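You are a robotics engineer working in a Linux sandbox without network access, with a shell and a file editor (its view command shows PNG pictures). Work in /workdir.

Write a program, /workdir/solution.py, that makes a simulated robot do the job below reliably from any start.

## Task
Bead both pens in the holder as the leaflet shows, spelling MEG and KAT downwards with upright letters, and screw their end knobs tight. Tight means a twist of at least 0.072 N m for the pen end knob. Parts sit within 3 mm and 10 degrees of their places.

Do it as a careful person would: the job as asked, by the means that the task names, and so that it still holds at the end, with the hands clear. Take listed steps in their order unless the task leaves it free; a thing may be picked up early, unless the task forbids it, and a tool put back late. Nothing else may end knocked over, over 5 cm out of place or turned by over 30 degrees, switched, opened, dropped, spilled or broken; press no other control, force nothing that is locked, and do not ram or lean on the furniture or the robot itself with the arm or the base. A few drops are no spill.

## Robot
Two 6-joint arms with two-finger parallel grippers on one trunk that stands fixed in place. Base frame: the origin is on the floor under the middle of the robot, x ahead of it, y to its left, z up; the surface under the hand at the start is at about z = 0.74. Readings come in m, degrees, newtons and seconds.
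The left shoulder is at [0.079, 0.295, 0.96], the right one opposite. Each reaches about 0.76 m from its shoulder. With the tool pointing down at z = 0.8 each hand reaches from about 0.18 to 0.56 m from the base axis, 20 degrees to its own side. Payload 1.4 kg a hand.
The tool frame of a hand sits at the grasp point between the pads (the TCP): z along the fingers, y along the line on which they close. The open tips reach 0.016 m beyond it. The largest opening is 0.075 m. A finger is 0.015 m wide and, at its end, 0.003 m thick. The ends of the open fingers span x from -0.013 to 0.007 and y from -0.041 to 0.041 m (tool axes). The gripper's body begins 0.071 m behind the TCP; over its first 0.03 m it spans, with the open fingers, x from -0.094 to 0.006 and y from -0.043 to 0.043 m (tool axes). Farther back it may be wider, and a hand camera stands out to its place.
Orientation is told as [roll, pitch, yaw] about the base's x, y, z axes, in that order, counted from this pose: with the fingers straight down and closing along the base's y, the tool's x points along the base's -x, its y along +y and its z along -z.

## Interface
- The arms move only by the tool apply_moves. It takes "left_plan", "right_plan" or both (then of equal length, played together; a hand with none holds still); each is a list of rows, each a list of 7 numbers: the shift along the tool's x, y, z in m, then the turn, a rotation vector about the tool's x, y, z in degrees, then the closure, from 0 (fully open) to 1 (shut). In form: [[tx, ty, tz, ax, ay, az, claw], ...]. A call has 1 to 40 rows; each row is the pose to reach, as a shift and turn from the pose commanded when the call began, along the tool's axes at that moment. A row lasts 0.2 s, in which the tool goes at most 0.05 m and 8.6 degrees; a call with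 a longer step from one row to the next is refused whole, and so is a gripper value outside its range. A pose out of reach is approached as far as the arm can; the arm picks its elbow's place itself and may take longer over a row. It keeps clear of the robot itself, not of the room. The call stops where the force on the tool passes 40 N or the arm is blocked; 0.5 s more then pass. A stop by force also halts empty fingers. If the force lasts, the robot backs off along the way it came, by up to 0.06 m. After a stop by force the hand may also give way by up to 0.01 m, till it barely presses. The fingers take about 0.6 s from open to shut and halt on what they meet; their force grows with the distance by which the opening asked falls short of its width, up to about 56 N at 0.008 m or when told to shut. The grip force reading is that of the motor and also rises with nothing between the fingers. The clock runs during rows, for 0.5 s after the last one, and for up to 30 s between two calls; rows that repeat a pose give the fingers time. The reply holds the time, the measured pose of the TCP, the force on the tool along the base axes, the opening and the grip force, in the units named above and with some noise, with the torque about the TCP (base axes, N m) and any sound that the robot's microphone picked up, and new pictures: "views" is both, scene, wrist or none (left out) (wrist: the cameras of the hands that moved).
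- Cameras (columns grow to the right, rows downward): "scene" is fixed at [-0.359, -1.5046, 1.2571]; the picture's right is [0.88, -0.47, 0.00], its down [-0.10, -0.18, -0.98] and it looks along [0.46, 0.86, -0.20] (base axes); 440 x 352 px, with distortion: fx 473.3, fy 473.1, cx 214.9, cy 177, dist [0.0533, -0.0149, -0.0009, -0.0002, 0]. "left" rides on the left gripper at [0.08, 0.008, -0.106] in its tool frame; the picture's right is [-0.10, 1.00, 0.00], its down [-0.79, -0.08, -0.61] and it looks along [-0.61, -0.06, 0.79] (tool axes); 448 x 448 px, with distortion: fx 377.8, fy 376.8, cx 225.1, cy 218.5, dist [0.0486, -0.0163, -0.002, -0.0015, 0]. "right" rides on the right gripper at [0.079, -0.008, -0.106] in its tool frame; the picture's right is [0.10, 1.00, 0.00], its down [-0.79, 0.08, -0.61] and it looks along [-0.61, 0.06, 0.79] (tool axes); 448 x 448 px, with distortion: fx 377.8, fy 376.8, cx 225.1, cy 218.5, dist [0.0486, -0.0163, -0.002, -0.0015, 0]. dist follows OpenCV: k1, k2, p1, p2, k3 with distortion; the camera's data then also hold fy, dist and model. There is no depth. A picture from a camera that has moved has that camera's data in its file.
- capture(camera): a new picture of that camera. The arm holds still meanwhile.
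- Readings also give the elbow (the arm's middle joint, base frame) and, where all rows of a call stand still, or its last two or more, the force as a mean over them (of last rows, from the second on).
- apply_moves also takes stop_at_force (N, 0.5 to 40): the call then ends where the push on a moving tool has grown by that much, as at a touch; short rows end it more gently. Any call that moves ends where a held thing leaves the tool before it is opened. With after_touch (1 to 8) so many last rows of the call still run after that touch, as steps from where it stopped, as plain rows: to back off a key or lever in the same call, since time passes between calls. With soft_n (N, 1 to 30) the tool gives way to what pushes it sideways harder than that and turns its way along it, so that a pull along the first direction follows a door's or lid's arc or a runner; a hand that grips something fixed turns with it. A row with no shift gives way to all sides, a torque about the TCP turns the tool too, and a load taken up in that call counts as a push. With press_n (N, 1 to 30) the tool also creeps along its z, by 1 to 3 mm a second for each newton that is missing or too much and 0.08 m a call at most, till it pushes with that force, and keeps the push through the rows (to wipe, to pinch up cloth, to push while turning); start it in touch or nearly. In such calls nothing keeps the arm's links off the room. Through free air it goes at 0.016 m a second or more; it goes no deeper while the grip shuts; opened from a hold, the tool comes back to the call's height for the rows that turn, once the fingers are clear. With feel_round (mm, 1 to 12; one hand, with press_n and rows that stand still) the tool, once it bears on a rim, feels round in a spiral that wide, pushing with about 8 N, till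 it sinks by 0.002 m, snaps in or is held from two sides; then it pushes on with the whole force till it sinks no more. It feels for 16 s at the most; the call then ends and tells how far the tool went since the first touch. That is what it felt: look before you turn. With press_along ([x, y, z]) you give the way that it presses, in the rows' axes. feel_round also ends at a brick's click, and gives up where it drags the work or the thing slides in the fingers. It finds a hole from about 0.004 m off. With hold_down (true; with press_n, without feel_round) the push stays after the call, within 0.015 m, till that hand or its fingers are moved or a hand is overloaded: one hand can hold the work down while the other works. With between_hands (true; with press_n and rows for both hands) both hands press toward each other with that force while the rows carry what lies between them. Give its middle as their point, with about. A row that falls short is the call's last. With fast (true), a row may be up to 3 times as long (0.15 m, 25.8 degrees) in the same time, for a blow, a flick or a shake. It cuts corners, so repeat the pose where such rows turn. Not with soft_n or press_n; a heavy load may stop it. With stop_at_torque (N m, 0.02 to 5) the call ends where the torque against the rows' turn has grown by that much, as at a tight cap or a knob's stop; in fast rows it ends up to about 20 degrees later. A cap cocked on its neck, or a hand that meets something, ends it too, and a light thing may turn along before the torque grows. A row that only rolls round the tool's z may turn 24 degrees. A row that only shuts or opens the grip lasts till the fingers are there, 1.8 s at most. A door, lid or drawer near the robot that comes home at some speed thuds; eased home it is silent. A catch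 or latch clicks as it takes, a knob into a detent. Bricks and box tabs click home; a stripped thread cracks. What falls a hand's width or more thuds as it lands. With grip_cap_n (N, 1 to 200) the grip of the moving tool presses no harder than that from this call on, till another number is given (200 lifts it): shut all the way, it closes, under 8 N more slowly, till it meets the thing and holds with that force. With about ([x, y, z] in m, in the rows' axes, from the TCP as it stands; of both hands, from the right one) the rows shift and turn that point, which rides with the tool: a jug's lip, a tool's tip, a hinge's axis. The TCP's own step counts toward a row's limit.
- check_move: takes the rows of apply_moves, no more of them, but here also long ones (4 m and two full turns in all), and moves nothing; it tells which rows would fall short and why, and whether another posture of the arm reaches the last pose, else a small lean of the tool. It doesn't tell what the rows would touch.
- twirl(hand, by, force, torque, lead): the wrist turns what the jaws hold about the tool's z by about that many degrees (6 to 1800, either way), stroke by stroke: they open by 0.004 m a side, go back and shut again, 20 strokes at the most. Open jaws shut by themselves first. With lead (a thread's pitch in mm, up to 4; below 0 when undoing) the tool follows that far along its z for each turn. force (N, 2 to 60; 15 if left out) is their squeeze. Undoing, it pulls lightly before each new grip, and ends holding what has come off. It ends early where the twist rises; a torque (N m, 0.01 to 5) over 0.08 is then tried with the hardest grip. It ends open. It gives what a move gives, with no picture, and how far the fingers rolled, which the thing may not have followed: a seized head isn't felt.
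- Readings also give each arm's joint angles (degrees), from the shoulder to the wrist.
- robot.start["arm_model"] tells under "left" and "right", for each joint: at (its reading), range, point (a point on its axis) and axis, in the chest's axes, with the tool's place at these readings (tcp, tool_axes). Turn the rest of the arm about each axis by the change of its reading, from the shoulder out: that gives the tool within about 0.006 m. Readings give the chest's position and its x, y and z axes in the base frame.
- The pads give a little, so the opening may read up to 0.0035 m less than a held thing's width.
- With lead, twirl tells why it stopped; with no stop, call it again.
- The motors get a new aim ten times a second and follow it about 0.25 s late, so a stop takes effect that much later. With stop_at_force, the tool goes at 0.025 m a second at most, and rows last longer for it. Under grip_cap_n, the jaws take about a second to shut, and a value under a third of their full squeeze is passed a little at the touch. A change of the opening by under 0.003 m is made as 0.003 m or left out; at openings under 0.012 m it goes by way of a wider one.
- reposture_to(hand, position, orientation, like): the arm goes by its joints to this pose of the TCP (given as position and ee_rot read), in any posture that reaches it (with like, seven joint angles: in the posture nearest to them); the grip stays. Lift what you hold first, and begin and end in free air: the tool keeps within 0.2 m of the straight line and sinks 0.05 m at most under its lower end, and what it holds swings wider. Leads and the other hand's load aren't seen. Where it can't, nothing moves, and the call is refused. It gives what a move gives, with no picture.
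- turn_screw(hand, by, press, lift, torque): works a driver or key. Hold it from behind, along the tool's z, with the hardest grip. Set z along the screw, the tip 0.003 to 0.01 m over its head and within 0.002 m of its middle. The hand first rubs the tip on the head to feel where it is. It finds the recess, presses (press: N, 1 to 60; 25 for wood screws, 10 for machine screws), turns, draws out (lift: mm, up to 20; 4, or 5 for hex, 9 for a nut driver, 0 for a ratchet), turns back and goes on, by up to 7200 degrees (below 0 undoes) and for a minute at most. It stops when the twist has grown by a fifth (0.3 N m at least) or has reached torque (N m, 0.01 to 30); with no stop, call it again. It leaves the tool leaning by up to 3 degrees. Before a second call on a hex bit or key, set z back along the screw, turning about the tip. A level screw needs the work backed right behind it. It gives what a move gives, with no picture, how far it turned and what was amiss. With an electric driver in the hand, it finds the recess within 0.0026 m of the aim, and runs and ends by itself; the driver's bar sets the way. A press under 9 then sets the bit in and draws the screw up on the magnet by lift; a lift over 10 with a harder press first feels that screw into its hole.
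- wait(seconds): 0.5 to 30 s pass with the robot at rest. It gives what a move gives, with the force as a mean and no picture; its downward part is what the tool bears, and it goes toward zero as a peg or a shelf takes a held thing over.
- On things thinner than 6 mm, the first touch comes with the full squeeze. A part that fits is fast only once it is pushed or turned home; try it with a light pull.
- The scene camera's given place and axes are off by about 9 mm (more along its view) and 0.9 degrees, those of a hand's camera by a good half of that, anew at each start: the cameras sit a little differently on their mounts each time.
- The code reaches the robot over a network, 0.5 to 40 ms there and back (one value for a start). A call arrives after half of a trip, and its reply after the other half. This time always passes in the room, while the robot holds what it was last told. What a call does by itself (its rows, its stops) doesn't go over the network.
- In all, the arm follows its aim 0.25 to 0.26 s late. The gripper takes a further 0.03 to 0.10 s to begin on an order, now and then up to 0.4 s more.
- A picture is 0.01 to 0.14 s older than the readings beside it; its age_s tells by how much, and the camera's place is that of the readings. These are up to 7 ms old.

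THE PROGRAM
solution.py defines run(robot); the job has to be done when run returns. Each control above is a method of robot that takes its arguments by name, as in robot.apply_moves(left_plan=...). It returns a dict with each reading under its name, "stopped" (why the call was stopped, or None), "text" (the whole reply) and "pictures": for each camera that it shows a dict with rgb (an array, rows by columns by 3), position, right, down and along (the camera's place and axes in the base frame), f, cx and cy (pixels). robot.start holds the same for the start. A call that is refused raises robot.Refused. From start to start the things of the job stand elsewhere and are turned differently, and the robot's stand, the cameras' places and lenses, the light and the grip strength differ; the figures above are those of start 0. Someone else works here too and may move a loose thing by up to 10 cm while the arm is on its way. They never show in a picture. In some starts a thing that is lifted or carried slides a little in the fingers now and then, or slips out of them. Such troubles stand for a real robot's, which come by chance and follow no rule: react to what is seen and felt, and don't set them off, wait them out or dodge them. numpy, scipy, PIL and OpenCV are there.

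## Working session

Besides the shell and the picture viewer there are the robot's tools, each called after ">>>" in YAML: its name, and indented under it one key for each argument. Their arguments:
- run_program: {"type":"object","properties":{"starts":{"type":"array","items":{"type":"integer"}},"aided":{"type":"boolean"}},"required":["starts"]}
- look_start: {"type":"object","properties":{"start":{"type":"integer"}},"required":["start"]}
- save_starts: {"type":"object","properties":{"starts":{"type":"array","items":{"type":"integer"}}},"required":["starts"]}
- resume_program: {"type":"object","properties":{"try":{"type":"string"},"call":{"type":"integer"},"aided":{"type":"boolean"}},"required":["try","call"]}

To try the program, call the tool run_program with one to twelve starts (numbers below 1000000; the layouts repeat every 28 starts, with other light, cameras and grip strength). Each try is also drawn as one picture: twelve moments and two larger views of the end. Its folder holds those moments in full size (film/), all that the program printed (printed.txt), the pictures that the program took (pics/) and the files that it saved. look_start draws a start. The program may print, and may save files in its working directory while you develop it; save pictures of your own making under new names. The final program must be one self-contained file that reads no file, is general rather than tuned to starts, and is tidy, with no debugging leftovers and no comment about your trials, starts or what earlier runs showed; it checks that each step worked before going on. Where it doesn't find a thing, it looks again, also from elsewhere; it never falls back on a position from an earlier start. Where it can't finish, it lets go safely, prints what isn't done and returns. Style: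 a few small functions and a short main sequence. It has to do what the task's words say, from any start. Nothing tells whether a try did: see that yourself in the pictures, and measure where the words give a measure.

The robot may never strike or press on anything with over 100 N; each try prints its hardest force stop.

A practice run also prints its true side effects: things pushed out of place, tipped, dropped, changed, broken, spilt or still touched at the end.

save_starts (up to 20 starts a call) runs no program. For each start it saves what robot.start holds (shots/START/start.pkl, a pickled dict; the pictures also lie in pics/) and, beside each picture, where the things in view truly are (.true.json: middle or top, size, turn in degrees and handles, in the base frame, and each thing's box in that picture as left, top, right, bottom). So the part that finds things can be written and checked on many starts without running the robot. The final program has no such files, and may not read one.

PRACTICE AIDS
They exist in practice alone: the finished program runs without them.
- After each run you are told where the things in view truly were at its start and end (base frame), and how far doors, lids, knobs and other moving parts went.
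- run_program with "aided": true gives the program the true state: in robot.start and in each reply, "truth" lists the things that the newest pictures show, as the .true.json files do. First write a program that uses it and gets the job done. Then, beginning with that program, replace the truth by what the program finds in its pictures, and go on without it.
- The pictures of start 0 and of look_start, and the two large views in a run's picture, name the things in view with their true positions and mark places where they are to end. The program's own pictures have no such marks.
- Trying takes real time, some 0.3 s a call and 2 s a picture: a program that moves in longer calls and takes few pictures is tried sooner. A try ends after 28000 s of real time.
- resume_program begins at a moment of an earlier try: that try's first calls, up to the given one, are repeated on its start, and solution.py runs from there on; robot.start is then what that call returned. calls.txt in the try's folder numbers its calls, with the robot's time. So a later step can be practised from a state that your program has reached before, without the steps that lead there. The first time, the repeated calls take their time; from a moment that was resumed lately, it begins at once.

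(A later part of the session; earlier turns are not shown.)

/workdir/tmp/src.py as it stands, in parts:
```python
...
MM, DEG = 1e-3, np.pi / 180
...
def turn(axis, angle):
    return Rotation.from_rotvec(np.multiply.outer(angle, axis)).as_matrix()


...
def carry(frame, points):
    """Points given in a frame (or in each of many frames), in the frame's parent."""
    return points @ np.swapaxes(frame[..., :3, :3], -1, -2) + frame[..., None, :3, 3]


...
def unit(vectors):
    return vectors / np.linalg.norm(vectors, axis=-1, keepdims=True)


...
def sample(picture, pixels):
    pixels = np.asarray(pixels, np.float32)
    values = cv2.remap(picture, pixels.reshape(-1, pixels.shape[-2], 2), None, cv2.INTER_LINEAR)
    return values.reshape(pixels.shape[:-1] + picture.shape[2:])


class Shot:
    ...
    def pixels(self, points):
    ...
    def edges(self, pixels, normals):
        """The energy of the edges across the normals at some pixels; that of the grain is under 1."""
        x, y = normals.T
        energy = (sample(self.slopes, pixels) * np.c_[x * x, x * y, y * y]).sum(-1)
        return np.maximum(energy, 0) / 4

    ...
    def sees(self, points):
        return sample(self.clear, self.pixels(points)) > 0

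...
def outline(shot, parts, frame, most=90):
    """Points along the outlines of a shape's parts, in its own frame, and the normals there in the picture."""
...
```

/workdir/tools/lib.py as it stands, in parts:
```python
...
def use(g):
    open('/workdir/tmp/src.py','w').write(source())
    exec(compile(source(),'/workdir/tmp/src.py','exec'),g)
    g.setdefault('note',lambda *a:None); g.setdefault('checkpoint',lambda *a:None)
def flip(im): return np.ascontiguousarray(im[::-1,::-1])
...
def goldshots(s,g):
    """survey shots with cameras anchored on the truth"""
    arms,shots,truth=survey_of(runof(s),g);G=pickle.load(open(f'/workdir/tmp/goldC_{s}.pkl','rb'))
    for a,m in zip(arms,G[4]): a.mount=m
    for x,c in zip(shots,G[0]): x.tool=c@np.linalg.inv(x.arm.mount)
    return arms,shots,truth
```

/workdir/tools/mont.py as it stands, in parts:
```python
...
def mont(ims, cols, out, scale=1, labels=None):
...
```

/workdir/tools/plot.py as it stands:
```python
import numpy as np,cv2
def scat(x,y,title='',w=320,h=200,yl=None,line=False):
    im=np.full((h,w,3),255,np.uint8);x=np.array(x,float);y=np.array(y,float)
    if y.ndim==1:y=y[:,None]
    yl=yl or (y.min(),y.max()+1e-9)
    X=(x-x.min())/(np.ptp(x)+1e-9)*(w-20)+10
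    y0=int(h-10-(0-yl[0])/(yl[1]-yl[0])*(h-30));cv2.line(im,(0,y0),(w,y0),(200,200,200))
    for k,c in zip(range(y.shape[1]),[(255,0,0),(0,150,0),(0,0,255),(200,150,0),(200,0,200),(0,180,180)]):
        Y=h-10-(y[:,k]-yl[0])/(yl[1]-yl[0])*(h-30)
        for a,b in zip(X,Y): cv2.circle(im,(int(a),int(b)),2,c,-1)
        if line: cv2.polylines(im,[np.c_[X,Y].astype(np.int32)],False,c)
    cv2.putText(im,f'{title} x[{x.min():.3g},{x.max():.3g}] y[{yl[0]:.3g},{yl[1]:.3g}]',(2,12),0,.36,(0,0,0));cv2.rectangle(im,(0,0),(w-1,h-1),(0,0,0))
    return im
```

```bash
cd /workdir; cat parts/30_shot.py parts/32_shapes.py parts/35_fit.py parts/40_calibrate.py parts/90_main.py
```

```text
# ---------------------------------------------------------------- pictures

def sample(picture, pixels):
    pixels = np.asarray(pixels, np.float32)
    values = cv2.remap(picture, pixels.reshape(-1, pixels.shape[-2], 2), None, cv2.INTER_LINEAR)
    return values.reshape(pixels.shape[:-1] + picture.shape[2:])


class Shot:
    """A picture of a hand camera, with the arm's state when it was taken."""

    def __init__(self, arm, picture):
        self.arm, self.motors, self.told, self.width = arm, arm.motors, arm.told, arm.read("grip_width")
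        self.rgb = np.asarray(picture["rgb"], np.uint8)
        self.lens = np.array([[picture["f"], 0, picture["cx"]], [0, picture["fy"], picture["cy"]], [0, 0, 1]])
        self.distortion = np.asarray(picture["dist"], float)
        self.place()

    def place(self, play=0.0):
        self.tool = self.arm.correction(self.motors, play) @ self.told

    @property
    def camera(self):
        return self.tool @ self.arm.mount

    @property
    def eye(self):
        return self.camera[:3, 3]

    def from_hand(self):
        """The same shot with the tool's frame in place of the base frame."""
        view = copy(self)
        view.tool = np.eye(4)
        return view

    def pixels(self, points):
        seen = (points - self.eye) @ self.camera[:3, :3]
        x, y = np.moveaxis(np.clip(seen[..., :2] / np.maximum(seen[..., 2:], MM), -1.2, 1.2), -1, 0)
        k1, k2, p1, p2, _ = self.distortion
        r2 = x * x + y * y
        radial = 1 + k1 * r2 + k2 * r2 * r2
        bent = [x * radial + 2 * p1 * x * y + p2 * (r2 + 2 * x * x), y * radial + 2 * p2 * x * y + p1 * (r2 + 2 * y * y)]
        return np.stack(bent, -1) * np.diag(self.lens)[:2] + self.lens[:2, 2]

    def sights(self, pixels):
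        """The directions of pixels in the camera's frame."""
        flat = cv2.undistortPoints(np.reshape(pixels, (-1, 1, 2)).astype(float), self.lens, self.distortion)[:, 0]
        return unit(np.c_[flat, np.ones(len(flat))])

    @cached_property
    def lab(self):
        return cv2.cvtColor(self.rgb.astype(np.float32) / 255, cv2.COLOR_RGB2Lab)

    @cached_property
    def slopes(self):
        smooth = cv2.GaussianBlur(self.lab, (0, 0), 0.7)
        dx, dy = cv2.Scharr(smooth, -1, 1, 0) / 32, cv2.Scharr(smooth, -1, 0, 1) / 32
        return np.dstack([(dx * dx).sum(2), 2 * (dx * dy).sum(2), (dy * dy).sum(2)])

    def edges(self, pixels, normals):
        """The energy of the edges across the normals at some pixels; that of the grain is under 1."""
        x, y = normals.T
        energy = (sample(self.slopes, pixels) * np.c_[x * x, x * y, y * y]).sum(-1)
        return np.maximum(energy, 0) / 4

    @cached_property
    def clear(self):
        """Where the picture is free of the gripper."""
        mask = np.ones(self.rgb.shape[:2], np.uint8)
        for part in both_fingers(FINGER, self.width) + PALM:
            hull = cv2.convexHull(self.pixels(carry(self.tool, part)).astype(np.float32))
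            cv2.fillConvexPoly(mask, np.round(hull).astype(np.int32), 0)
        return cv2.erode(mask, np.ones((9, 9), np.uint8), borderValue=0)

    def sees(self, points):
        return sample(self.clear, self.pixels(points)) > 0

    def on_level(self, pixels, height):
        rays = self.sights(pixels) @ self.camera[:3, :3].T
        return self.eye + rays * (height - self.eye[2]) / np.minimum(rays[:, 2:], -1e-3)


# ---------------------------------------------------------------- shapes, as lists of convex parts

def ring(radius, height=0.0, corners=24):
    angles = np.arange(corners) * 2 * np.pi / corners
    return np.c_[radius * np.cos(angles), radius * np.sin(angles), np.full(corners, height)]


def lathed(*profile, corners=24):
    return np.vstack([ring(radius, height, corners) for radius, height in profile])


def block(length, width, low, high):
    return np.array(list(product((-length / 2, length / 2), (-width / 2, width / 2), (low, high))))


def in_mm(*parts):
    return [part * MM for part in parts]


BEAD_HOLE = ring(2.75, 7)
CUBE = in_mm(block(14, 14, -7, 7), block(14, 14, 7, 7), BEAD_HOLE)
ROUND = in_mm(lathed(*[(np.sqrt(8.5 ** 2 - z ** 2), z) for z in np.linspace(-7, 7, 9)]), BEAD_HOLE)
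KNOB = in_mm(lathed((7, -8), (7, 3), (6, 5.5), (3.5, 7.3), (0, 8)))


FINGER_EDGES = in_mm(np.array([[6.4, 2.5, 13.9], [6.35, 7.4, -13.4]]), np.array([[6.35, 7.4, -13.4], [6.2, 22.6, -49.6]]),
                     np.array([[6.4, -0.3, 13.9], [-3.2, 0, 14.4], [-15.7, 0, 1.8], [-32.4, 1.2, -16.4], [6.4, 1, -16.6]]))
FINGER = in_mm(np.array([[6.4, 2.5, 13.9], [6.4, -0.3, 13.9], [-3.2, 0, 14.4], [-3.2, 2.5, 14.4], [6.4, 7.4, -13.4],
                         [6.4, 0.8, -13.4], [-29.5, 1, -13.4], [-29.5, 6, -13.4]]),
               np.array([[6.4, 7.4, -13.4], [6.4, 0.8, -13.4], [-29.5, 1, -13.4], [-29.5, 6, -13.4], [6.2, 25, -55],
                         [6.2, 25, -75], [6.2, 3.5, -75], [-72, 3.5, -60], [-72, 20, -60]]))
PALM = in_mm(np.array(list(product((-60, 8), (-48, 48), (-100, -67)))))


def both_fingers(parts, width):
    return [(part + width / 2 * Y) * [1, side, 1] for part in parts for side in (1, -1)]


# ---------------------------------------------------------------- fitting shapes to edges

def outline(shot, parts, frame, most=90):
    """Points along the outlines of a shape's parts, in its own frame, and the normals there in the picture."""
    points, normals = [], []
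    for part in parts:
        pixels = shot.pixels(carry(frame, part))
        corners = cv2.convexHull(pixels.astype(np.float32), returnPoints=False)[:, 0]
        corners = np.r_[corners, corners[0]]
        sides = np.diff(pixels[corners], axis=0)
        way = np.r_[0, np.cumsum(np.linalg.norm(sides, axis=1))]
        stops = np.linspace(0, way[-1], int(np.clip(way[-1] / 1.5, 8, most)), endpoint=False)
        points.append(np.stack([np.interp(stops, way, column) for column in part[corners].T], -1))
        normals.append(unit(sides[np.searchsorted(way, stops, "right") - 1] @ [[0, -1], [1, 0]]))
    points, normals = np.vstack(points), np.vstack(normals)
    seen = shot.sees(carry(frame, points))
    return points[seen], normals[seen]


def shifted(frame, changes):
    """A pose shifted along the base's axes and turned about its own origin."""
    return pose(frame[:3, 3] + changes[..., :3], Rotation.from_rotvec(changes[..., 3:]).as_matrix() @ frame[:3, :3])


def fit(shots, parts, guess, doubt, reach=2.0, wobble=0.6, most=90):
    """The pose near a guess that lays a shape's outlines on the edges in the shots, and their mean strength.

    doubt is the spread of the guess, as six numbers or as independent rows of shift and turn. Edges are
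    sought within reach pixels at first, and each shot as a whole may lie off by wobble pixels.
    """
    doubt = np.diag(doubt) if np.ndim(doubt) == 1 else np.asarray(doubt)
    size, probes = len(doubt), np.linspace(-2.5, 2.5, 21)[:, None]
    state, nudges = np.zeros(size + 2 * len(shots)), np.r_[np.zeros((1, size)), 0.01 * np.eye(size)]
    for blur in np.r_[np.geomspace(reach, 0.6, int(4 + 4 * np.log(reach / 0.6))), 0.6, 0.6]:
        frames = shifted(guess, (state[:size] + nudges) @ doubt)
        pull, stiffness, strengths = -state, np.eye(len(state)), [np.zeros(1)]
        for k, shot in enumerate(shots):
            points, normals = outline(shot, parts(shot) if callable(parts) else parts, frames[0], most)
            if not len(points):
                continue
            own = slice(size + 2 * k, size + 2 * k + 2)
            pixels = shot.pixels(carry(frames, points)) + wobble * state[own]
            rates = np.zeros((len(points), len(state)))
            rates[:, :size], rates[:, own] = ((pixels[1:] - pixels[0]) * normals).sum(-1).T / 0.01, wobble * normals
            energy = shot.edges(pixels[0] + blur * probes[..., None] * normals, normals)
            belief = (1 + energy) * np.exp(-probes ** 2 / 2)
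            belief /= belief.sum(0)
            middle = (belief * probes).sum(0)
            sharpness = np.clip(1 - (belief * (probes - middle) ** 2).sum(0), 0.3, 1)
            pull = pull + rates.T @ middle / blur
            stiffness = stiffness + (rates.T * sharpness) @ rates / blur ** 2
            strengths.append(0.5 * np.log1p(energy[10]))
        state = state + np.linalg.solve(stiffness, pull)
    return shifted(guess, state[:size] @ doubt), np.concatenate(strengths).mean()


def upright(across, up=0.0, yaw=0.0, lean=0.0):
    """The doubt about a standing thing's pose."""
    return np.array([across, across, up, lean, lean, yaw])


# ---------------------------------------------------------------- calibration

# An arm's errors: joint offsets, sag, shift and turn of its stand, shift and turn of its camera about the fingers.
ARM_USUAL = np.r_[[0] * 6, [0, 0.019, 0.002, 0.014, 0.015, 0], [0, 0, -3 * MM], [0, -0.8 * DEG, 0], [0] * 6]
ARM_DOUBT = np.r_[np.array([0.4, 1, 1, 3, 2, 2.5]) * DEG, [0.005] * 6, np.array([15, 4, 5]) * MM,
                  np.array([0.2, 0.4, 0.01]) * DEG, np.array([0.4, 0.4, 0.8]) * MM, [0.2 * DEG] * 3]
PLAY = 0.07 * DEG
PIXEL = 1 / 380


def softened(errors):
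    """Errors, counted in their spreads, with the large ones tamed."""
    return np.sign(errors) * np.sqrt(2 * np.log1p(errors ** 2 / 2))


def best_matches(looks, others):
    """For each feature, the one among the others that clearly looks most like it, or -1."""
    nearest = cv2.BFMatcher().knnMatch(looks, others, k=2)
    return np.array([a.trainIdx if a.distance < 0.8 * b.distance else -1 for a, b in nearest])


def shared_sights(shots):
    """Features seen in two shots: the shots' numbers, the two sights, and whether the pair agrees on it."""
    sift = cv2.SIFT_create(contrastThreshold=0.02, edgeThreshold=6, enable_precise_upscale=True)
    features = []
    for shot in shots:
        grey = cv2.cvtColor(shot.rgb, cv2.COLOR_RGB2GRAY)
        points, looks = sift.compute(grey, [p for p in sift.detect(grey, shot.clear) if 1.9 < p.size < 9])
        if len(points) > 20:
            features.append((shots.index(shot), shot.sights(cv2.KeyPoint_convert(points)), np.sqrt(looks)))
    found = []
    for (i, sights_i, looks_i), (j, sights_j, looks_j) in combinations(features, 2):
        there, back = best_matches(looks_i, looks_j), best_matches(looks_j, looks_i)
        mutual = (there >= 0) & (back[there] == np.arange(len(there)))
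        a, b = np.hsplit(np.unique(np.c_[sights_i[mutual], sights_j[there[mutual]]], axis=0), 2)
        plausible = np.abs(ray_gaps(shots[i].camera, a, shots[j].camera, b)) < 0.1
        a, b = a[plausible], b[plausible]
        agreed = np.zeros(len(a), bool)
        if len(a) >= 15:
            _, inliers = cv2.findEssentialMat(a[:, :2] / a[:, 2:], b[:, :2] / b[:, 2:], np.eye(3), threshold=0.8 * PIXEL)
            if inliers is not None and inliers.sum() >= 12:
                agreed = inliers[:, 0] > 0
        found.append((np.full(len(a), i), a, np.full(len(a), j), b, agreed))
    if sum(pair[-1].any() for pair in found) < len(shots):
        raise Trouble("the pictures have too little in common to calibrate the arms")
    return [np.concatenate(column) for column in zip(*found)]


def ray_gaps(cameras_a, sights_a, cameras_b, sights_b):
    """The angles by which pairs of rays miss each other."""
    a = (cameras_a[..., :3, :3] @ sights_a[..., None])[..., 0]
    b = (cameras_b[..., :3, :3] @ sights_b[..., None])[..., 0]
    line = unit(cameras_b[..., :3, 3] - cameras_a[..., :3, 3])
    across_a, across_b = np.cross(line, a), np.cross(line, b)
    return (across_a * b).sum(-1) / np.sqrt((across_a ** 2 + across_b ** 2).sum(-1))


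def find_mount(shots):
    """How a hand's camera truly sits, from the outline of the fingers, both nearly shut and open, in its shots."""
    views = []
    for group in ([s for s in shots if s.width < 30 * MM], [s for s in shots if s.width > 30 * MM]):
        view = group[0].from_hand()
        view.slopes, view.clear = np.median([shot.slopes for shot in group], axis=0), np.ones_like(view.clear)
        view.width = np.mean([shot.width for shot in group])
        views.append(view)
    seen, _ = fit(views, lambda view: both_fingers(FINGER_EDGES[:2], view.width), np.eye(4),
                  [4 * MM] * 3 + [0.3 * DEG] * 3, reach=16, wobble=0)
    seen, strength = fit(views, lambda view: both_fingers(FINGER_EDGES, view.width), seen,
                         [1 * MM] * 3 + [0.1 * DEG] * 3, reach=2, wobble=0)
    note('finger strength', round(strength, 2))
    return inverse(seen) @ view.camera


def calibrate(arms, shots):
    """Finds the errors of the arms and their cameras with which all shots show one and the same room."""
    for arm in arms:
        arm.mount = find_mount([shot for shot in shots if shot.arm is arm])
    mounts = [arm.mount for arm in arms]
    i, a, j, b, used = shared_sights(shots)
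    motors, told = np.array([shot.motors for shot in shots]), np.array([shot.told for shot in shots])
    owners = [np.array([shot.arm is arm for shot in shots]) for arm in arms]
    split = len(arms) * len(ARM_DOUBT)

    def gaps(errors):
        plays, cameras = errors[split:].reshape(-1, 6) * PLAY, told.copy()
        for arm, own, mount, values in zip(arms, owners, mounts, errors[:split].reshape(len(arms), -1)):
            arm.offsets, arm.sag, stand, slip = (ARM_USUAL + values * ARM_DOUBT).reshape(4, 6)
            arm.stand = shifted(pose(arm.base), stand) @ pose(-arm.base)
            arm.mount = shifted(np.eye(4), slip) @ mount
            cameras[own] = arm.correction(motors[own], plays[own]) @ told[own] @ arm.mount
        return ray_gaps(cameras[i], a, cameras[j], b) / PIXEL

    errors = np.zeros(split + len(shots) * 6)
    for spread in (4.0, 1.0, 0.3):
        errors = least_squares(lambda e: np.r_[softened(gaps(e)[used] / spread), e], errors, max_nfev=6).x
        used = np.abs(gaps(errors)) < 3 * spread
    for shot, play in zip(shots, errors[split:].reshape(-1, 6) * PLAY):
        shot.place(play)
    note('calibration', used.sum(), len(used), np.median(np.abs(gaps(errors)[used])).round(3), 'play', errors[split:].std().round(2))
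    for arm in arms: note(arm.name, arm.offsets / DEG, arm.sag, arm.mount[:3, 3] / MM)


def run(robot):
    pass
```

```bash
cd /workdir; cat tools/build.sh tools/dev.py tools/lib.py tools/par.sh tools/e_survey.py tools/t8.py tools/t15.py
```

```text
#!/bin/bash
# build.sh [experiment file]: development build
cd /workdir; cat parts/*.py tools/dev.py $1 > solution.py; python3 -m py_compile solution.py


# ================= development wrapper (not part of the final program)
import pickle as _pk, time as _tm, os as _os, traceback as _tb, builtins as _bi
np.set_printoptions(precision=4, suppress=True, linewidth=220)
class _Rec:
    def __init__(s, robot):
        s._r = robot; s.start = robot.start; s.Refused = robot.Refused; s.log = [('start', {}, robot.start)]; s.notes = []
    def __getattr__(s, name):
        def call(*a, **k):
            r = getattr(s._r, name)(*a, **k)
            s.log.append((name, k, r))
            return r
        return call
_REC = None
def note(*a):
    _REC.notes.append(f'[{len(_REC.log)-1 + _BASE}] ' + ' '.join(str(x) for x in a))
def checkpoint(obj):
    _pk.dump(obj, open(f'ck_{len(_REC.log)-1 + _BASE:04d}.pkl', 'wb'))
_BASE = 0
_run = run
def run(robot):
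    global _REC
    _REC = _Rec(robot); t0 = _tm.time()
    try:
        globals().get('experiment', _run)(_REC)
    except Exception:
        note(_tb.format_exc()); _bi.print(_tb.format_exc()[-500:])
    finally:
        for n, k, r in _REC.log:
            for p in r.get('pictures', {}).values():
                if not isinstance(p['rgb'], bytes): p['rgb'] = cv2.imencode('.png', p['rgb'])[1].tobytes()
        _pk.dump(_REC.log, open('log.pkl', 'wb'))
        open('notes.txt', 'w').write('\n'.join(_REC.notes) + '\n')
        _bi.print('real', round(_tm.time() - t0), 's; pictures', sum(len(r.get('pictures', {})) for n, k, r in _REC.log))
import sys,pickle,glob,json,os,numpy as np,cv2
sys.path.insert(0,'/workdir/tools')
from mont import mont
from plot import scat
np.set_printoptions(precision=4,suppress=True,linewidth=220)
def loadlog(run):
    L=pickle.load(open(f'/workdir/runs/{run}/log.pkl','rb'))
    for n,k,r in L:
        for p in r.get('pictures',{}).values():
            if isinstance(p['rgb'],bytes): p['rgb']=cv2.imdecode(np.frombuffer(p['rgb'],np.uint8),1)
    return L
def source():
    return ''.join(open(f).read() for f in sorted(glob.glob('/workdir/parts/*.py')))
def use(g):
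    open('/workdir/tmp/src.py','w').write(source())
    exec(compile(source(),'/workdir/tmp/src.py','exec'),g)
    g.setdefault('note',lambda *a:None); g.setdefault('checkpoint',lambda *a:None)
def flip(im): return np.ascontiguousarray(im[::-1,::-1])
class FakeRobot:
    def __init__(s,start): s.start=start
def survey_of(run,g):
    """arms, shots, truth of a recorded run"""
    L=loadlog(run);rb=FakeRobot(L[0][2]);arms=[g['Arm'](rb,'left'),g['Arm'](rb,'right')];shots=[];truth={}
    for n,k,r in L:
        for t in r.get('truth',[]): truth[(t['name'],tuple(np.round(t['centre'],2)))]=t
        if n=='start': continue
        for a in arms:
            if a.name in r.get('pictures',{}): a.reading=r;shots.append(g['Shot'](a,r['pictures'][a.name]))
    return arms,shots,list(truth.values())
S12=[0,3,4,7,9,10,11,19,22,24,25,26]
N12=[1,5,6,8,12,13,14,15,16,17,18,20]
def runof(s): return f'010_start{s}' if s in S12 else f'011_start{s}'
def drawparts(im,sh,parts,frame,g,col=(255,0,0),sc=1):
    for part in parts:
        hull=cv2.convexHull(((sh.pixels(g['carry'](frame,part))+.5)*sc-.5).astype(np.float32))
        cv2.polylines(im,[np.round(hull*16).astype(np.int32)],True,col,1,cv2.LINE_AA,4)
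def shape_of(t,g):
    n=t['name']
    return g['CUBE'] if 'letter' in n else g['ROUND'] if 'round' in n else g['KNOB'] if 'knob' in n else None
def savecal(s,arms,shots,truth):
    for a in arms: a.robot=a.reading=None
    for x in shots:
        for k in ('lab','slopes','clear'): x.__dict__.pop(k,None)
    pickle.dump((arms,shots,truth),open(f'/workdir/tmp/cal_{s}.pkl','wb'))
def loadcal(s): return pickle.load(open(f'/workdir/tmp/cal_{s}.pkl','rb'))
def rigid(A,B):
    from scipy.spatial.transform import Rotation
    a,b=A.mean(0),B.mean(0);R=Rotation.align_vectors(B-b,A-a)[0]
    return R,b-a,(R.apply(A-a)+b-B)
def goldshots(s,g):
    """survey shots with cameras anchored on the truth"""
    arms,shots,truth=survey_of(runof(s),g);G=pickle.load(open(f'/workdir/tmp/goldC_{s}.pkl','rb'))
    for a,m in zip(arms,G[4]): a.mount=m
    for x,c in zip(shots,G[0]): x.tool=c@np.linalg.inv(x.arm.mount)
    return arms,shots,truth
#!/bin/bash
# par.sh script [old]: runs the script on the 12 survey starts in two processes
export OMP_NUM_THREADS=1 OPENBLAS_NUM_THREADS=1; cd /workdir
if [ "$2" == "old" ]; then A="0 3 4 7 9 10"; B="11 19 22 24 25 26"; elif [ "$2" == "all" ]; then A="0 1 3 4 5 6 7 8 9 10 11 12"; B="13 14 15 16 17 18 19 20 22 24 25 26"; else A="1 5 6 8 12 13"; B="14 15 16 17 18 20"; fi
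python3 $1 $A > tmp/o1 2>&1 &  python3 $1 $B > tmp/o2 2>&1; wait; cat tmp/o1 tmp/o2
SURVEY=[((.24,.22,.99),0,0,0,.9),((.22,.26,1.0),35,0,0,.25),((.38,.26,.965),15,0,0,.25),((.5,.25,.96),10,15,0,.25),((.44,.27,.96),-10,25,25,.9),((.45,.28,.96),-55,10,0,.25),((.52,.2,.955),-25,12,0,.25),((.56,.1,.96),-15,32,0,.9),((.48,.06,.96),0,20,-25,.25),((.36,-.02,.96),30,12,0,.25),((.41,.12,.955),-10,0,0,.25),((.33,.15,.98),-20,42,0,.9),((.3,.1,.97),40,8,0,.9),((.25,.05,.99),0,0,0,.25),((.27,.24,.98),-45,5,0,.25)]
def park(a): a.glide(pose((.2,.3*a.side,1.06),aim(0,15*DEG)))
def experiment(robot):
    arms=[Arm(robot,'left'),Arm(robot,'right')]
    park(arms[1])
    for a in arms:
        s=a.side
        for p,hd,tl,ro,cl in SURVEY:
            a.claw=cl
            st=a.glide(pose(np.array(p)*[1,s,1],aim(s*hd*DEG,tl*DEG,s*ro*DEG)));a.look()
            if st: print(st)
        park(a)
from lib import *
import time
note=lambda *a: print(*a,end=' | ') if a[0]=='calibration' else None
use(globals())
for s in map(int,sys.argv[1:]):
    arms,shots,truth=survey_of(runof(s),globals());t=time.time()
    calibrate(arms,shots)
    A=[];B=[];shift=np.zeros(3)
    for t in sorted(truth,key=lambda t:'round' not in t['name']):
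        sh=shape_of(t,globals())
        if sh is None or t['tilt']>5: continue
        c=np.array(t['centre']);f=pose(c+shift,turn(Z,t['yaw']*DEG))
        own=[x for x in shots if x.sees(c[None])[0] and np.linalg.norm(x.eye-c)<.45]
        if len(own)<3: continue
        f,_=max((fit(own,sh,pose(d)@f,upright(8*MM,8*MM),reach=6,most=30) for d in ([0*Z] if A else np.array(list(product((-.006,.006),(-.006,.006),(0,.008)))))),key=lambda x:x[1])
        f,st=fit(own,sh,f,upright(1*MM,1*MM,3*DEG))
        A.append(f[:3,3]);B.append(c);shift=np.median(np.array(A)-B,0);t['found']=f
    A=np.array(A);B=np.array(B);ok=np.linalg.norm(A-B-shift,axis=1)<.012
    R,d,e=rigid(A[ok],B[ok])
    print(s,ok.sum(),len(ok),'shift',(-d/MM).round(1),'rot',(R.as_rotvec()/DEG).round(2),'res',(e/MM).std(0).round(2),'scale',round(A[ok].std(0)[:2].sum()/B[ok].std(0)[:2].sum(),4))
    savecal(s,arms,shots,truth)
from lib import *
use(globals())
ims=[]
for s in [5,16]:
    arms,shots,truth=goldshots(s,globals())
    xs,ys=np.arange(.85,.15,-.002),np.arange(.55,-.55,-.002)
    for h in (.749,.785):
        G=np.stack(np.broadcast_arrays(xs[:,None],ys[None],h),-1);C=[];O=[]
        for x in shots:
            p=x.pixels(G);ok=(sample(x.clear,p)>0)&(np.linalg.norm(G-x.eye,axis=-1)<.6)
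            bg=cv2.cvtColor(cv2.medianBlur(x.rgb,45).astype(np.float32)/255,cv2.COLOR_RGB2Lab)
            o=np.linalg.norm(x.lab-bg,axis=-1)
            C.append(np.where(ok[...,None],sample(x.rgb,p),np.nan).astype(np.float32));O.append(np.where(ok,sample(o,p),np.nan))
        import warnings;warnings.simplefilter('ignore')
        ims.append(np.nan_to_num(np.nanmedian(C,0)).astype(np.uint8))
        if h<.76: ims.append(cv2.applyColorMap(np.clip(np.nan_to_num(np.nanmedian(O,0))*6,0,255).astype(np.uint8),cv2.COLORMAP_INFERNO)[...,::-1]);ims.append(cv2.applyColorMap(np.clip((~np.isnan(O)).sum(0)*25,0,255).astype(np.uint8),cv2.COLORMAP_JET)[...,::-1])
mont([ims[k] for k in (0,1,3,4,5,6)],3,'tmp/a.png',scale=1.15)
```

```bash
cd /workdir; cat > tools/t16.py <<'E'
from lib import *
use(globals())
arms,shots,truth=goldshots(5,globals())
for t in truth: print(t['name'],np.round(t['centre'],4),t.get('size'),t.get('yaw'),t.get('tilt'))
mont([flip(x.rgb) for x in shots[:15]][2:11],3,'tmp/a.png',scale=1.0)
E
python3 tools/t16.py; cat tools/mont.py
```

```text
pink pen [0.444 0.227 0.823] [0.011, 0.013, 0.155] -78.0 0
white round bead [ 0.253 -0.013  0.747] [0.017, 0.017, 0.014] -62.0 0
green letter bead [ 0.603 -0.206  0.747] [0.014, 0.014, 0.014] 6.0 0
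yellow letter bead [ 0.62  -0.139  0.747] [0.014, 0.014, 0.014] -166.0 0
red letter bead [0.436 0.045 0.747] [0.014, 0.014, 0.014] 74.0 0
white round bead [ 0.586 -0.282  0.747] [0.017, 0.017, 0.014] -84.0 0
teal pen [0.376 0.215 0.823] [0.011, 0.013, 0.155] -78.0 2
black round bead [0.435 0.135 0.747] [0.017, 0.017, 0.014] 33.0 0
blue letter bead [ 0.615 -0.242  0.747] [0.014, 0.014, 0.014] -107.0 0
purple letter bead [0.341 0.135 0.747] [0.014, 0.014, 0.014] -133.0 0
orange letter bead [ 0.31  -0.227  0.747] [0.014, 0.014, 0.014] 154.0 0
black round bead [ 0.612 -0.004  0.747] [0.017, 0.017, 0.014] -15.0 0
pen end knob [ 0.421 -0.103  0.756] [0.014, 0.014, 0.016] 95.0 0
pen end knob [ 0.43  -0.217  0.756] [0.014, 0.014, 0.016] 95.0 0
pen rack [0.41  0.219 0.76 ] [0.06, 0.13, 0.04] -78.0 0
brown leather cuff [ 0.53  -0.412  0.759] [0.204, 0.024, 0.007] 0.0 0
teal round bead [ 0.462 -0.138  0.755] [0.017, 0.017, 0.014] 95.0 0
pen leaflet [0.795 0.058 0.873] [0.42, 0.193, 0.265] -79.0 0
bead peg board [ 0.483 -0.156  0.746] [0.152, 0.152, 0.012] -85.0 0
black leather cuff [ 0.53  -0.328  0.759] [0.204, 0.024, 0.007] 0.0 0
pink letter bead [ 0.541 -0.17   0.755] [0.014, 0.014, 0.014] -85.0 0
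beige leather cuff [ 0.53  -0.37   0.759] [0.204, 0.024, 0.007] 0.0 0
import sys, pickle, numpy as np, cv2
def mont(ims, cols, out, scale=1, labels=None):
    h=max(i.shape[0] for i in ims); w=max(i.shape[1] for i in ims)
    rows=(len(ims)+cols-1)//cols
    M=np.zeros((rows*h,cols*w,3),np.uint8)
    for k,i in enumerate(ims):
        i=np.ascontiguousarray(i).copy()
        if labels: cv2.putText(i,str(labels[k]),(3,14),0,0.45,(255,255,0),1)
        M[k//cols*h:k//cols*h+i.shape[0],k%cols*w:k%cols*w+i.shape[1]]=i
    if scale!=1: M=cv2.resize(M,None,fx=scale,fy=scale,interpolation=cv2.INTER_CUBIC if scale>1 else cv2.INTER_AREA)
    cv2.imwrite(out,M[...,::-1])
```

View /workdir/tmp/a.png

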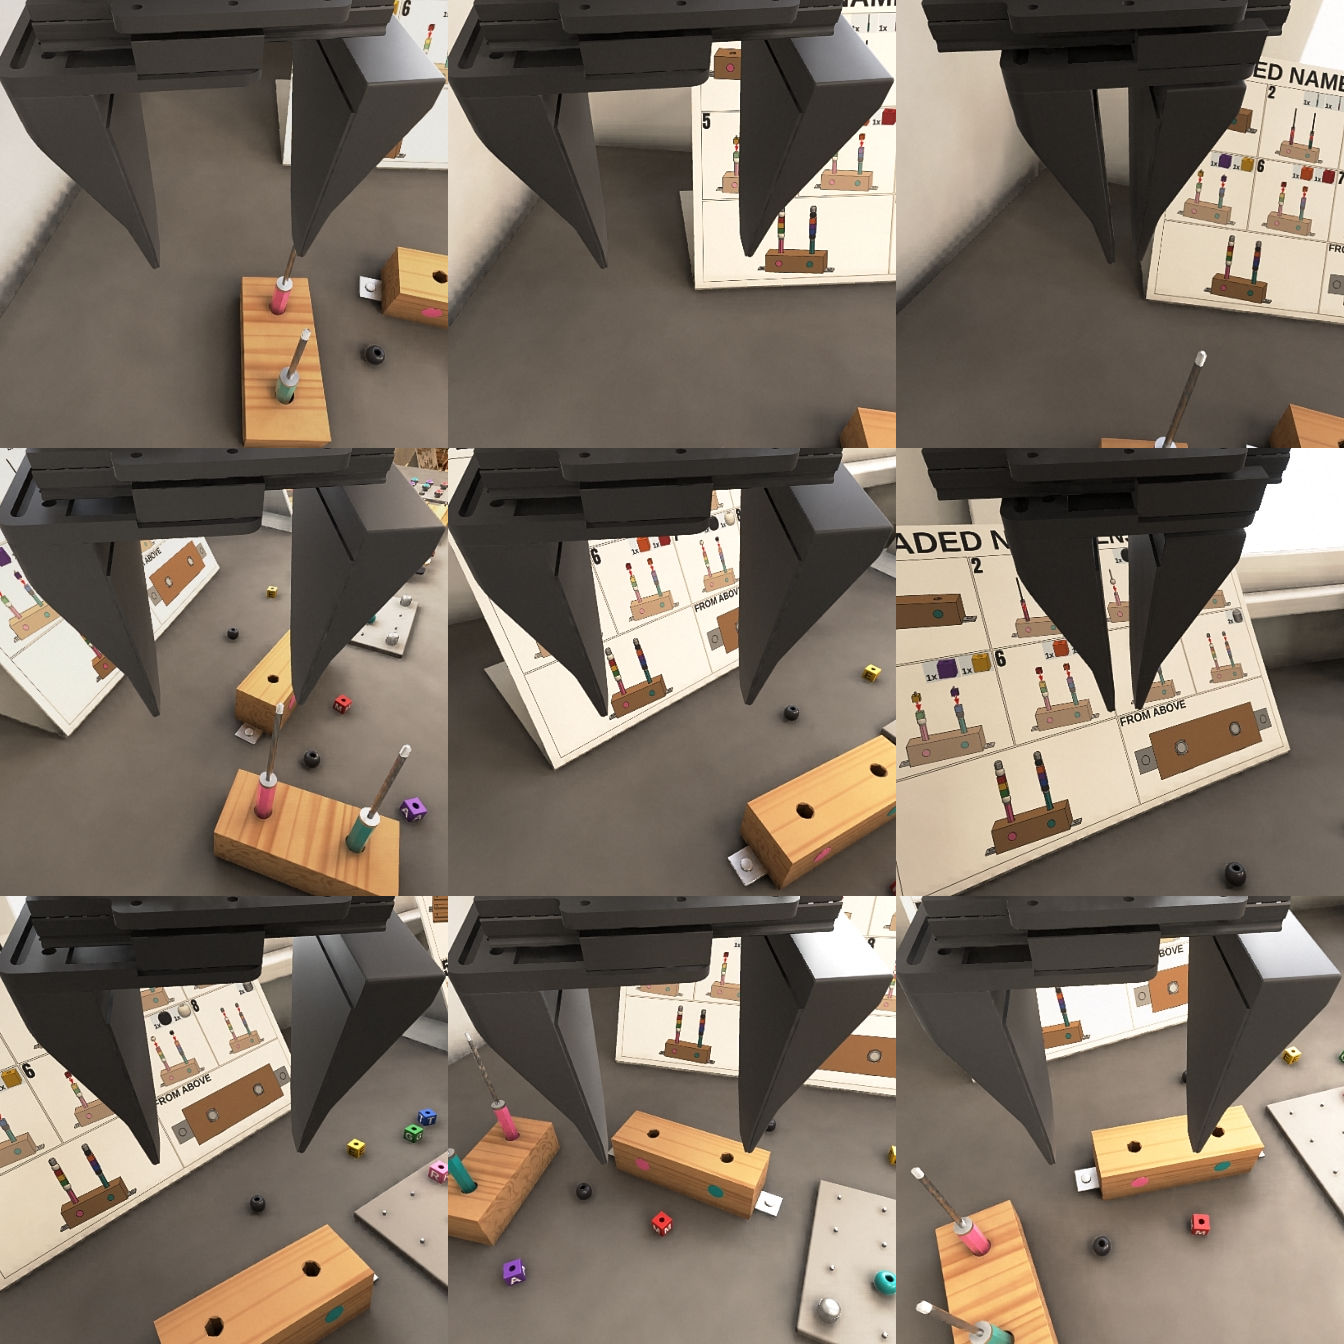

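```bash
cd /workdir; cat > tools/t17.py <<'E'
from lib import *
use(globals())
import warnings;warnings.simplefilter('ignore')
def woodness(x):
    L,a,b=np.moveaxis(cv2.GaussianBlur(x.lab,(0,0),1),-1,0)
    return ((b>18)&(a>-8)&(a<b*0.9)&(L>12)).astype(np.float32)
ims=[]
for s in map(int,sys.argv[1:]):
    arms,shots,truth=goldshots(s,globals())
    xs,ys=np.arange(.8,.15,-.003),np.arange(.65,-.4,-.003)
    W=[woodness(x) for x in shots];V=[]
    for h in (.75,.765,.778):
        G=np.stack(np.broadcast_arrays(xs[:,None],ys[None],h),-1);O=[]
        for x,w in zip(shots,W):
            p=x.pixels(G);ok=(sample(x.clear,p)>0)&(np.linalg.norm(G-x.eye,axis=-1)<.6)
            O.append(np.where(ok,sample(w,p),np.nan))
        V.append(np.nansum(O,0)/((~np.isnan(O)).sum(0)+.5))
    ims.append(cv2.applyColorMap(np.clip(np.min(V,0)*255,0,255).astype(np.uint8),cv2.COLORMAP_INFERNO)[...,::-1])
mont(ims,3,'tmp/a.png',scale=1.2,labels=sys.argv[1:])
E
python3 tools/t17.py 1 5 6 8 12 13 14 15 16 17 18 20
```

```text
(no output)
```

View /workdir/tmp/a.png

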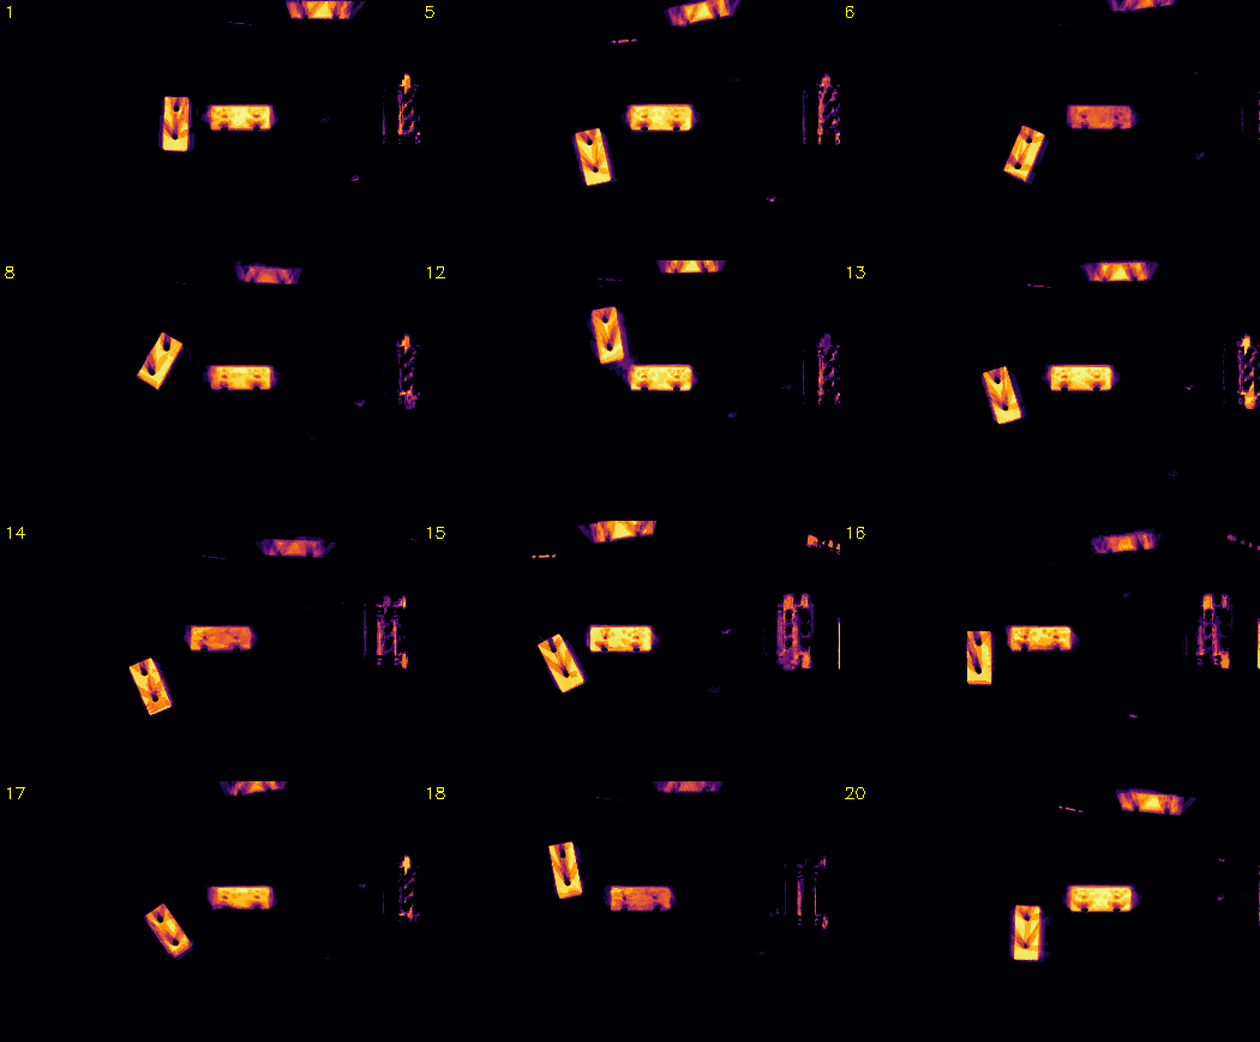

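```bash
cd /workdir; cat > tools/t18.py <<'E'
from lib import *
use(globals())
import warnings;warnings.simplefilter('ignore')
from scipy.optimize import minimize
def score(shots,parts,f,blur=1):
    S=[]
    for x in shots:
        p,n=outline(x,parts,f,60)
        if len(p):
            px=x.pixels(carry(f,p));o=np.array([-1,0,1.])[:,None,None]*blur*n
            S.append(np.sqrt(x.edges(px+o,n)).mean(0))
    return np.concatenate(S).mean()
ims=[]
for s,c in ((5,(.51,.05)),(13,(.51,.05))):
    arms,shots,truth=goldshots(s,globals())
    for x in shots[:30:3]: 
        v=x.rgb[x.clear>0].astype(float)+1;print(np.median(v/v.mean(1,keepdims=True),0).round(3),end='')
    print()
    xs,ys=np.arange(.56,.46,-.00025),np.arange(.17,-.08,-.00025)
    for h in (.785,.742):
        G=np.stack(np.broadcast_arrays(xs[:,None],ys[None],h),-1);C=[]
        for x in shots:
            p=x.pixels(G);ok=(sample(x.clear,p)>0)&(np.linalg.norm(G-x.eye,axis=-1)<.36)
            C.append(np.where(ok[...,None],sample(x.rgb,p),np.nan).astype(np.float32))
        ims.append(np.nan_to_num(np.nanmedian(C,0)).astype(np.uint8))
mont(ims[:3],1,'tmp/a.png',scale=1.)
E
python3 tools/t18.py
```

```text
[1.101 1.    0.898][1.107 1.003 0.893][1.106 1.    0.894][1.097 1.    0.904][1.099 1.    0.901][1.046 1.01  0.944][1.045 1.009 0.946][1.045 1.008 0.948][1.049 1.009 0.942][1.047 1.01  0.944]
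[1.04  1.018 0.942][1.053 1.017 0.928][1.05  1.018 0.932][1.041 1.016 0.941][1.043 1.017 0.939][1.03  1.017 0.953][1.031 1.016 0.953][1.03  1.015 0.954][1.035 1.016 0.949][1.03  1.017 0.953]
```

View /workdir/tmp/a.png

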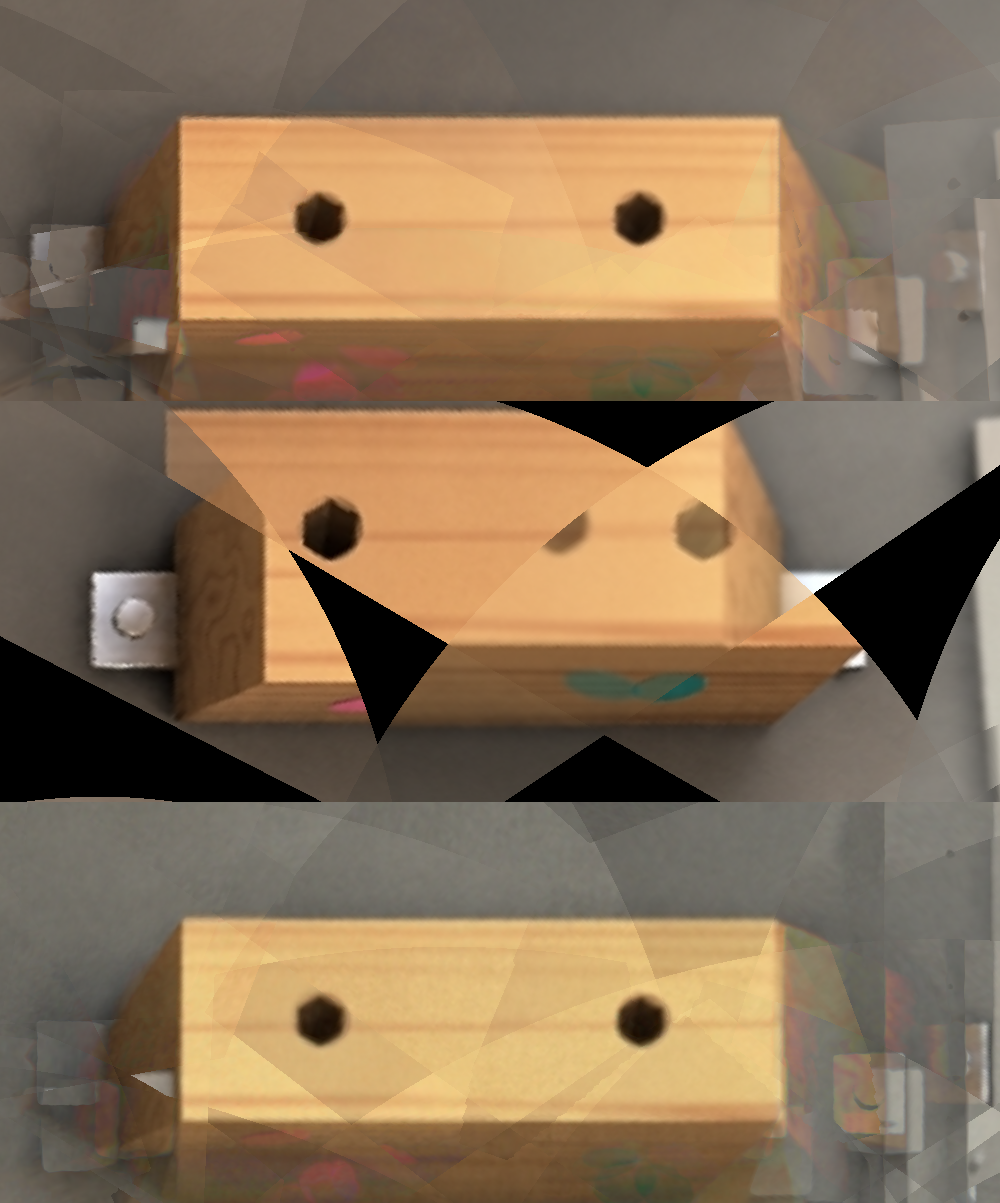

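```bash
cd /workdir; cat > tools/t19.py <<'E'
from lib import *
use(globals())
ims=[]
for s in (5,13,15,20,17):
    arms,shots,truth=goldshots(s,globals())
    t=[t for t in truth if t['name']=='pink pen'][0];c=np.array(t['centre']);print(t)
    r=[t for t in truth if t['name']=='pen rack'][0];print(r['centre'],r['yaw'],[ (turn(Z,-r['yaw']*DEG)@(np.array(q['centre'])-r['centre'])).round(4) for q in truth if q['name'].endswith(' pen')])
    cand=[x for x in shots if x.sees(np.array([[*c[:2],.9],[*c[:2],.85],[*c[:2],.79]])).all()]
    cand.sort(key=lambda x:np.linalg.norm(x.eye-c)**2/np.linalg.norm((x.eye-c)[:2]))
    for x in cand[:2]:
        side=unit(np.cross(Z,x.eye-c));zs=np.arange(.91,.77,-.000125);us=np.arange(-.009,.009,.000125)
        G=np.array([*c[:2],0])+zs[:,None,None]*Z+us[None,:,None]*side
        im=cv2.remap(x.rgb,x.pixels(G).astype(np.float32),None,cv2.INTER_CUBIC)
        for z in np.arange(.78,.91,.005): y=int(round((.91-z)/.000125));cv2.line(im,(0,y),(12,y),(0,255,0),1);cv2.putText(im,f'{z*1000:.0f}',(0,y-2),0,.3,(255,255,0),1)
        print(np.degrees(np.arcsin(unit(x.eye-c)[2])).round(),end=' ')
        ims.append(im)
mont(ims,10,'tmp/a.png',scale=1.)
E
python3 tools/t19.py
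```

```text
{'name': 'pink pen', 'centre': [0.444, 0.227, 0.823], 'size': [0.011, 0.013, 0.155], 'yaw': -78.0, 'tilt': 0, 'foot_top_z': [0.746, 0.901]}
[0.41, 0.219, 0.76] -78.0 [array([-0.0008,  0.0349,  0.063 ]), array([-0.0032, -0.0341,  0.063 ])]
33.0 57.0 {'name': 'pink pen', 'centre': [0.498, 0.257, 0.823], 'size': [0.011, 0.013, 0.155], 'yaw': -73.0, 'tilt': 0, 'foot_top_z': [0.746, 0.901]}
[0.465, 0.247, 0.76] -73.0 [array([0.0001, 0.0345, 0.063 ]), array([-0.0032, -0.0346,  0.063 ])]
49.0 34.0 {'name': 'pink pen', 'centre': [0.477, 0.316, 0.823], 'size': [0.011, 0.013, 0.155], 'yaw': -63.0, 'tilt': 0, 'foot_top_z': [0.746, 0.901]}
[0.446, 0.3, 0.76] -63.0 [array([-0.0002,  0.0349,  0.063 ]), array([-0.0029, -0.0344,  0.063 ])]
53.0 53.0 {'name': 'pink pen', 'centre': [0.457, 0.181, 0.823], 'size': [0.011, 0.013, 0.155], 'yaw': -92.0, 'tilt': 0, 'foot_top_z': [0.746, 0.901]}
[0.422, 0.183, 0.76] -92.0 [array([0.0008, 0.035 , 0.063 ]), array([-0.0028, -0.0341,  0.063 ])]
57.0 62.0 {'name': 'pink pen', 'centre': [0.455, 0.25, 0.823], 'size': [0.011, 0.013, 0.155], 'yaw': -56.0, 'tilt': 0, 'foot_top_z': [0.746, 0.901]}
[0.426, 0.231, 0.76] -56.0 [array([0.0005, 0.0347, 0.063 ]), array([-0.0027, -0.0344,  0.063 ])]
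60.0 59.0 
```

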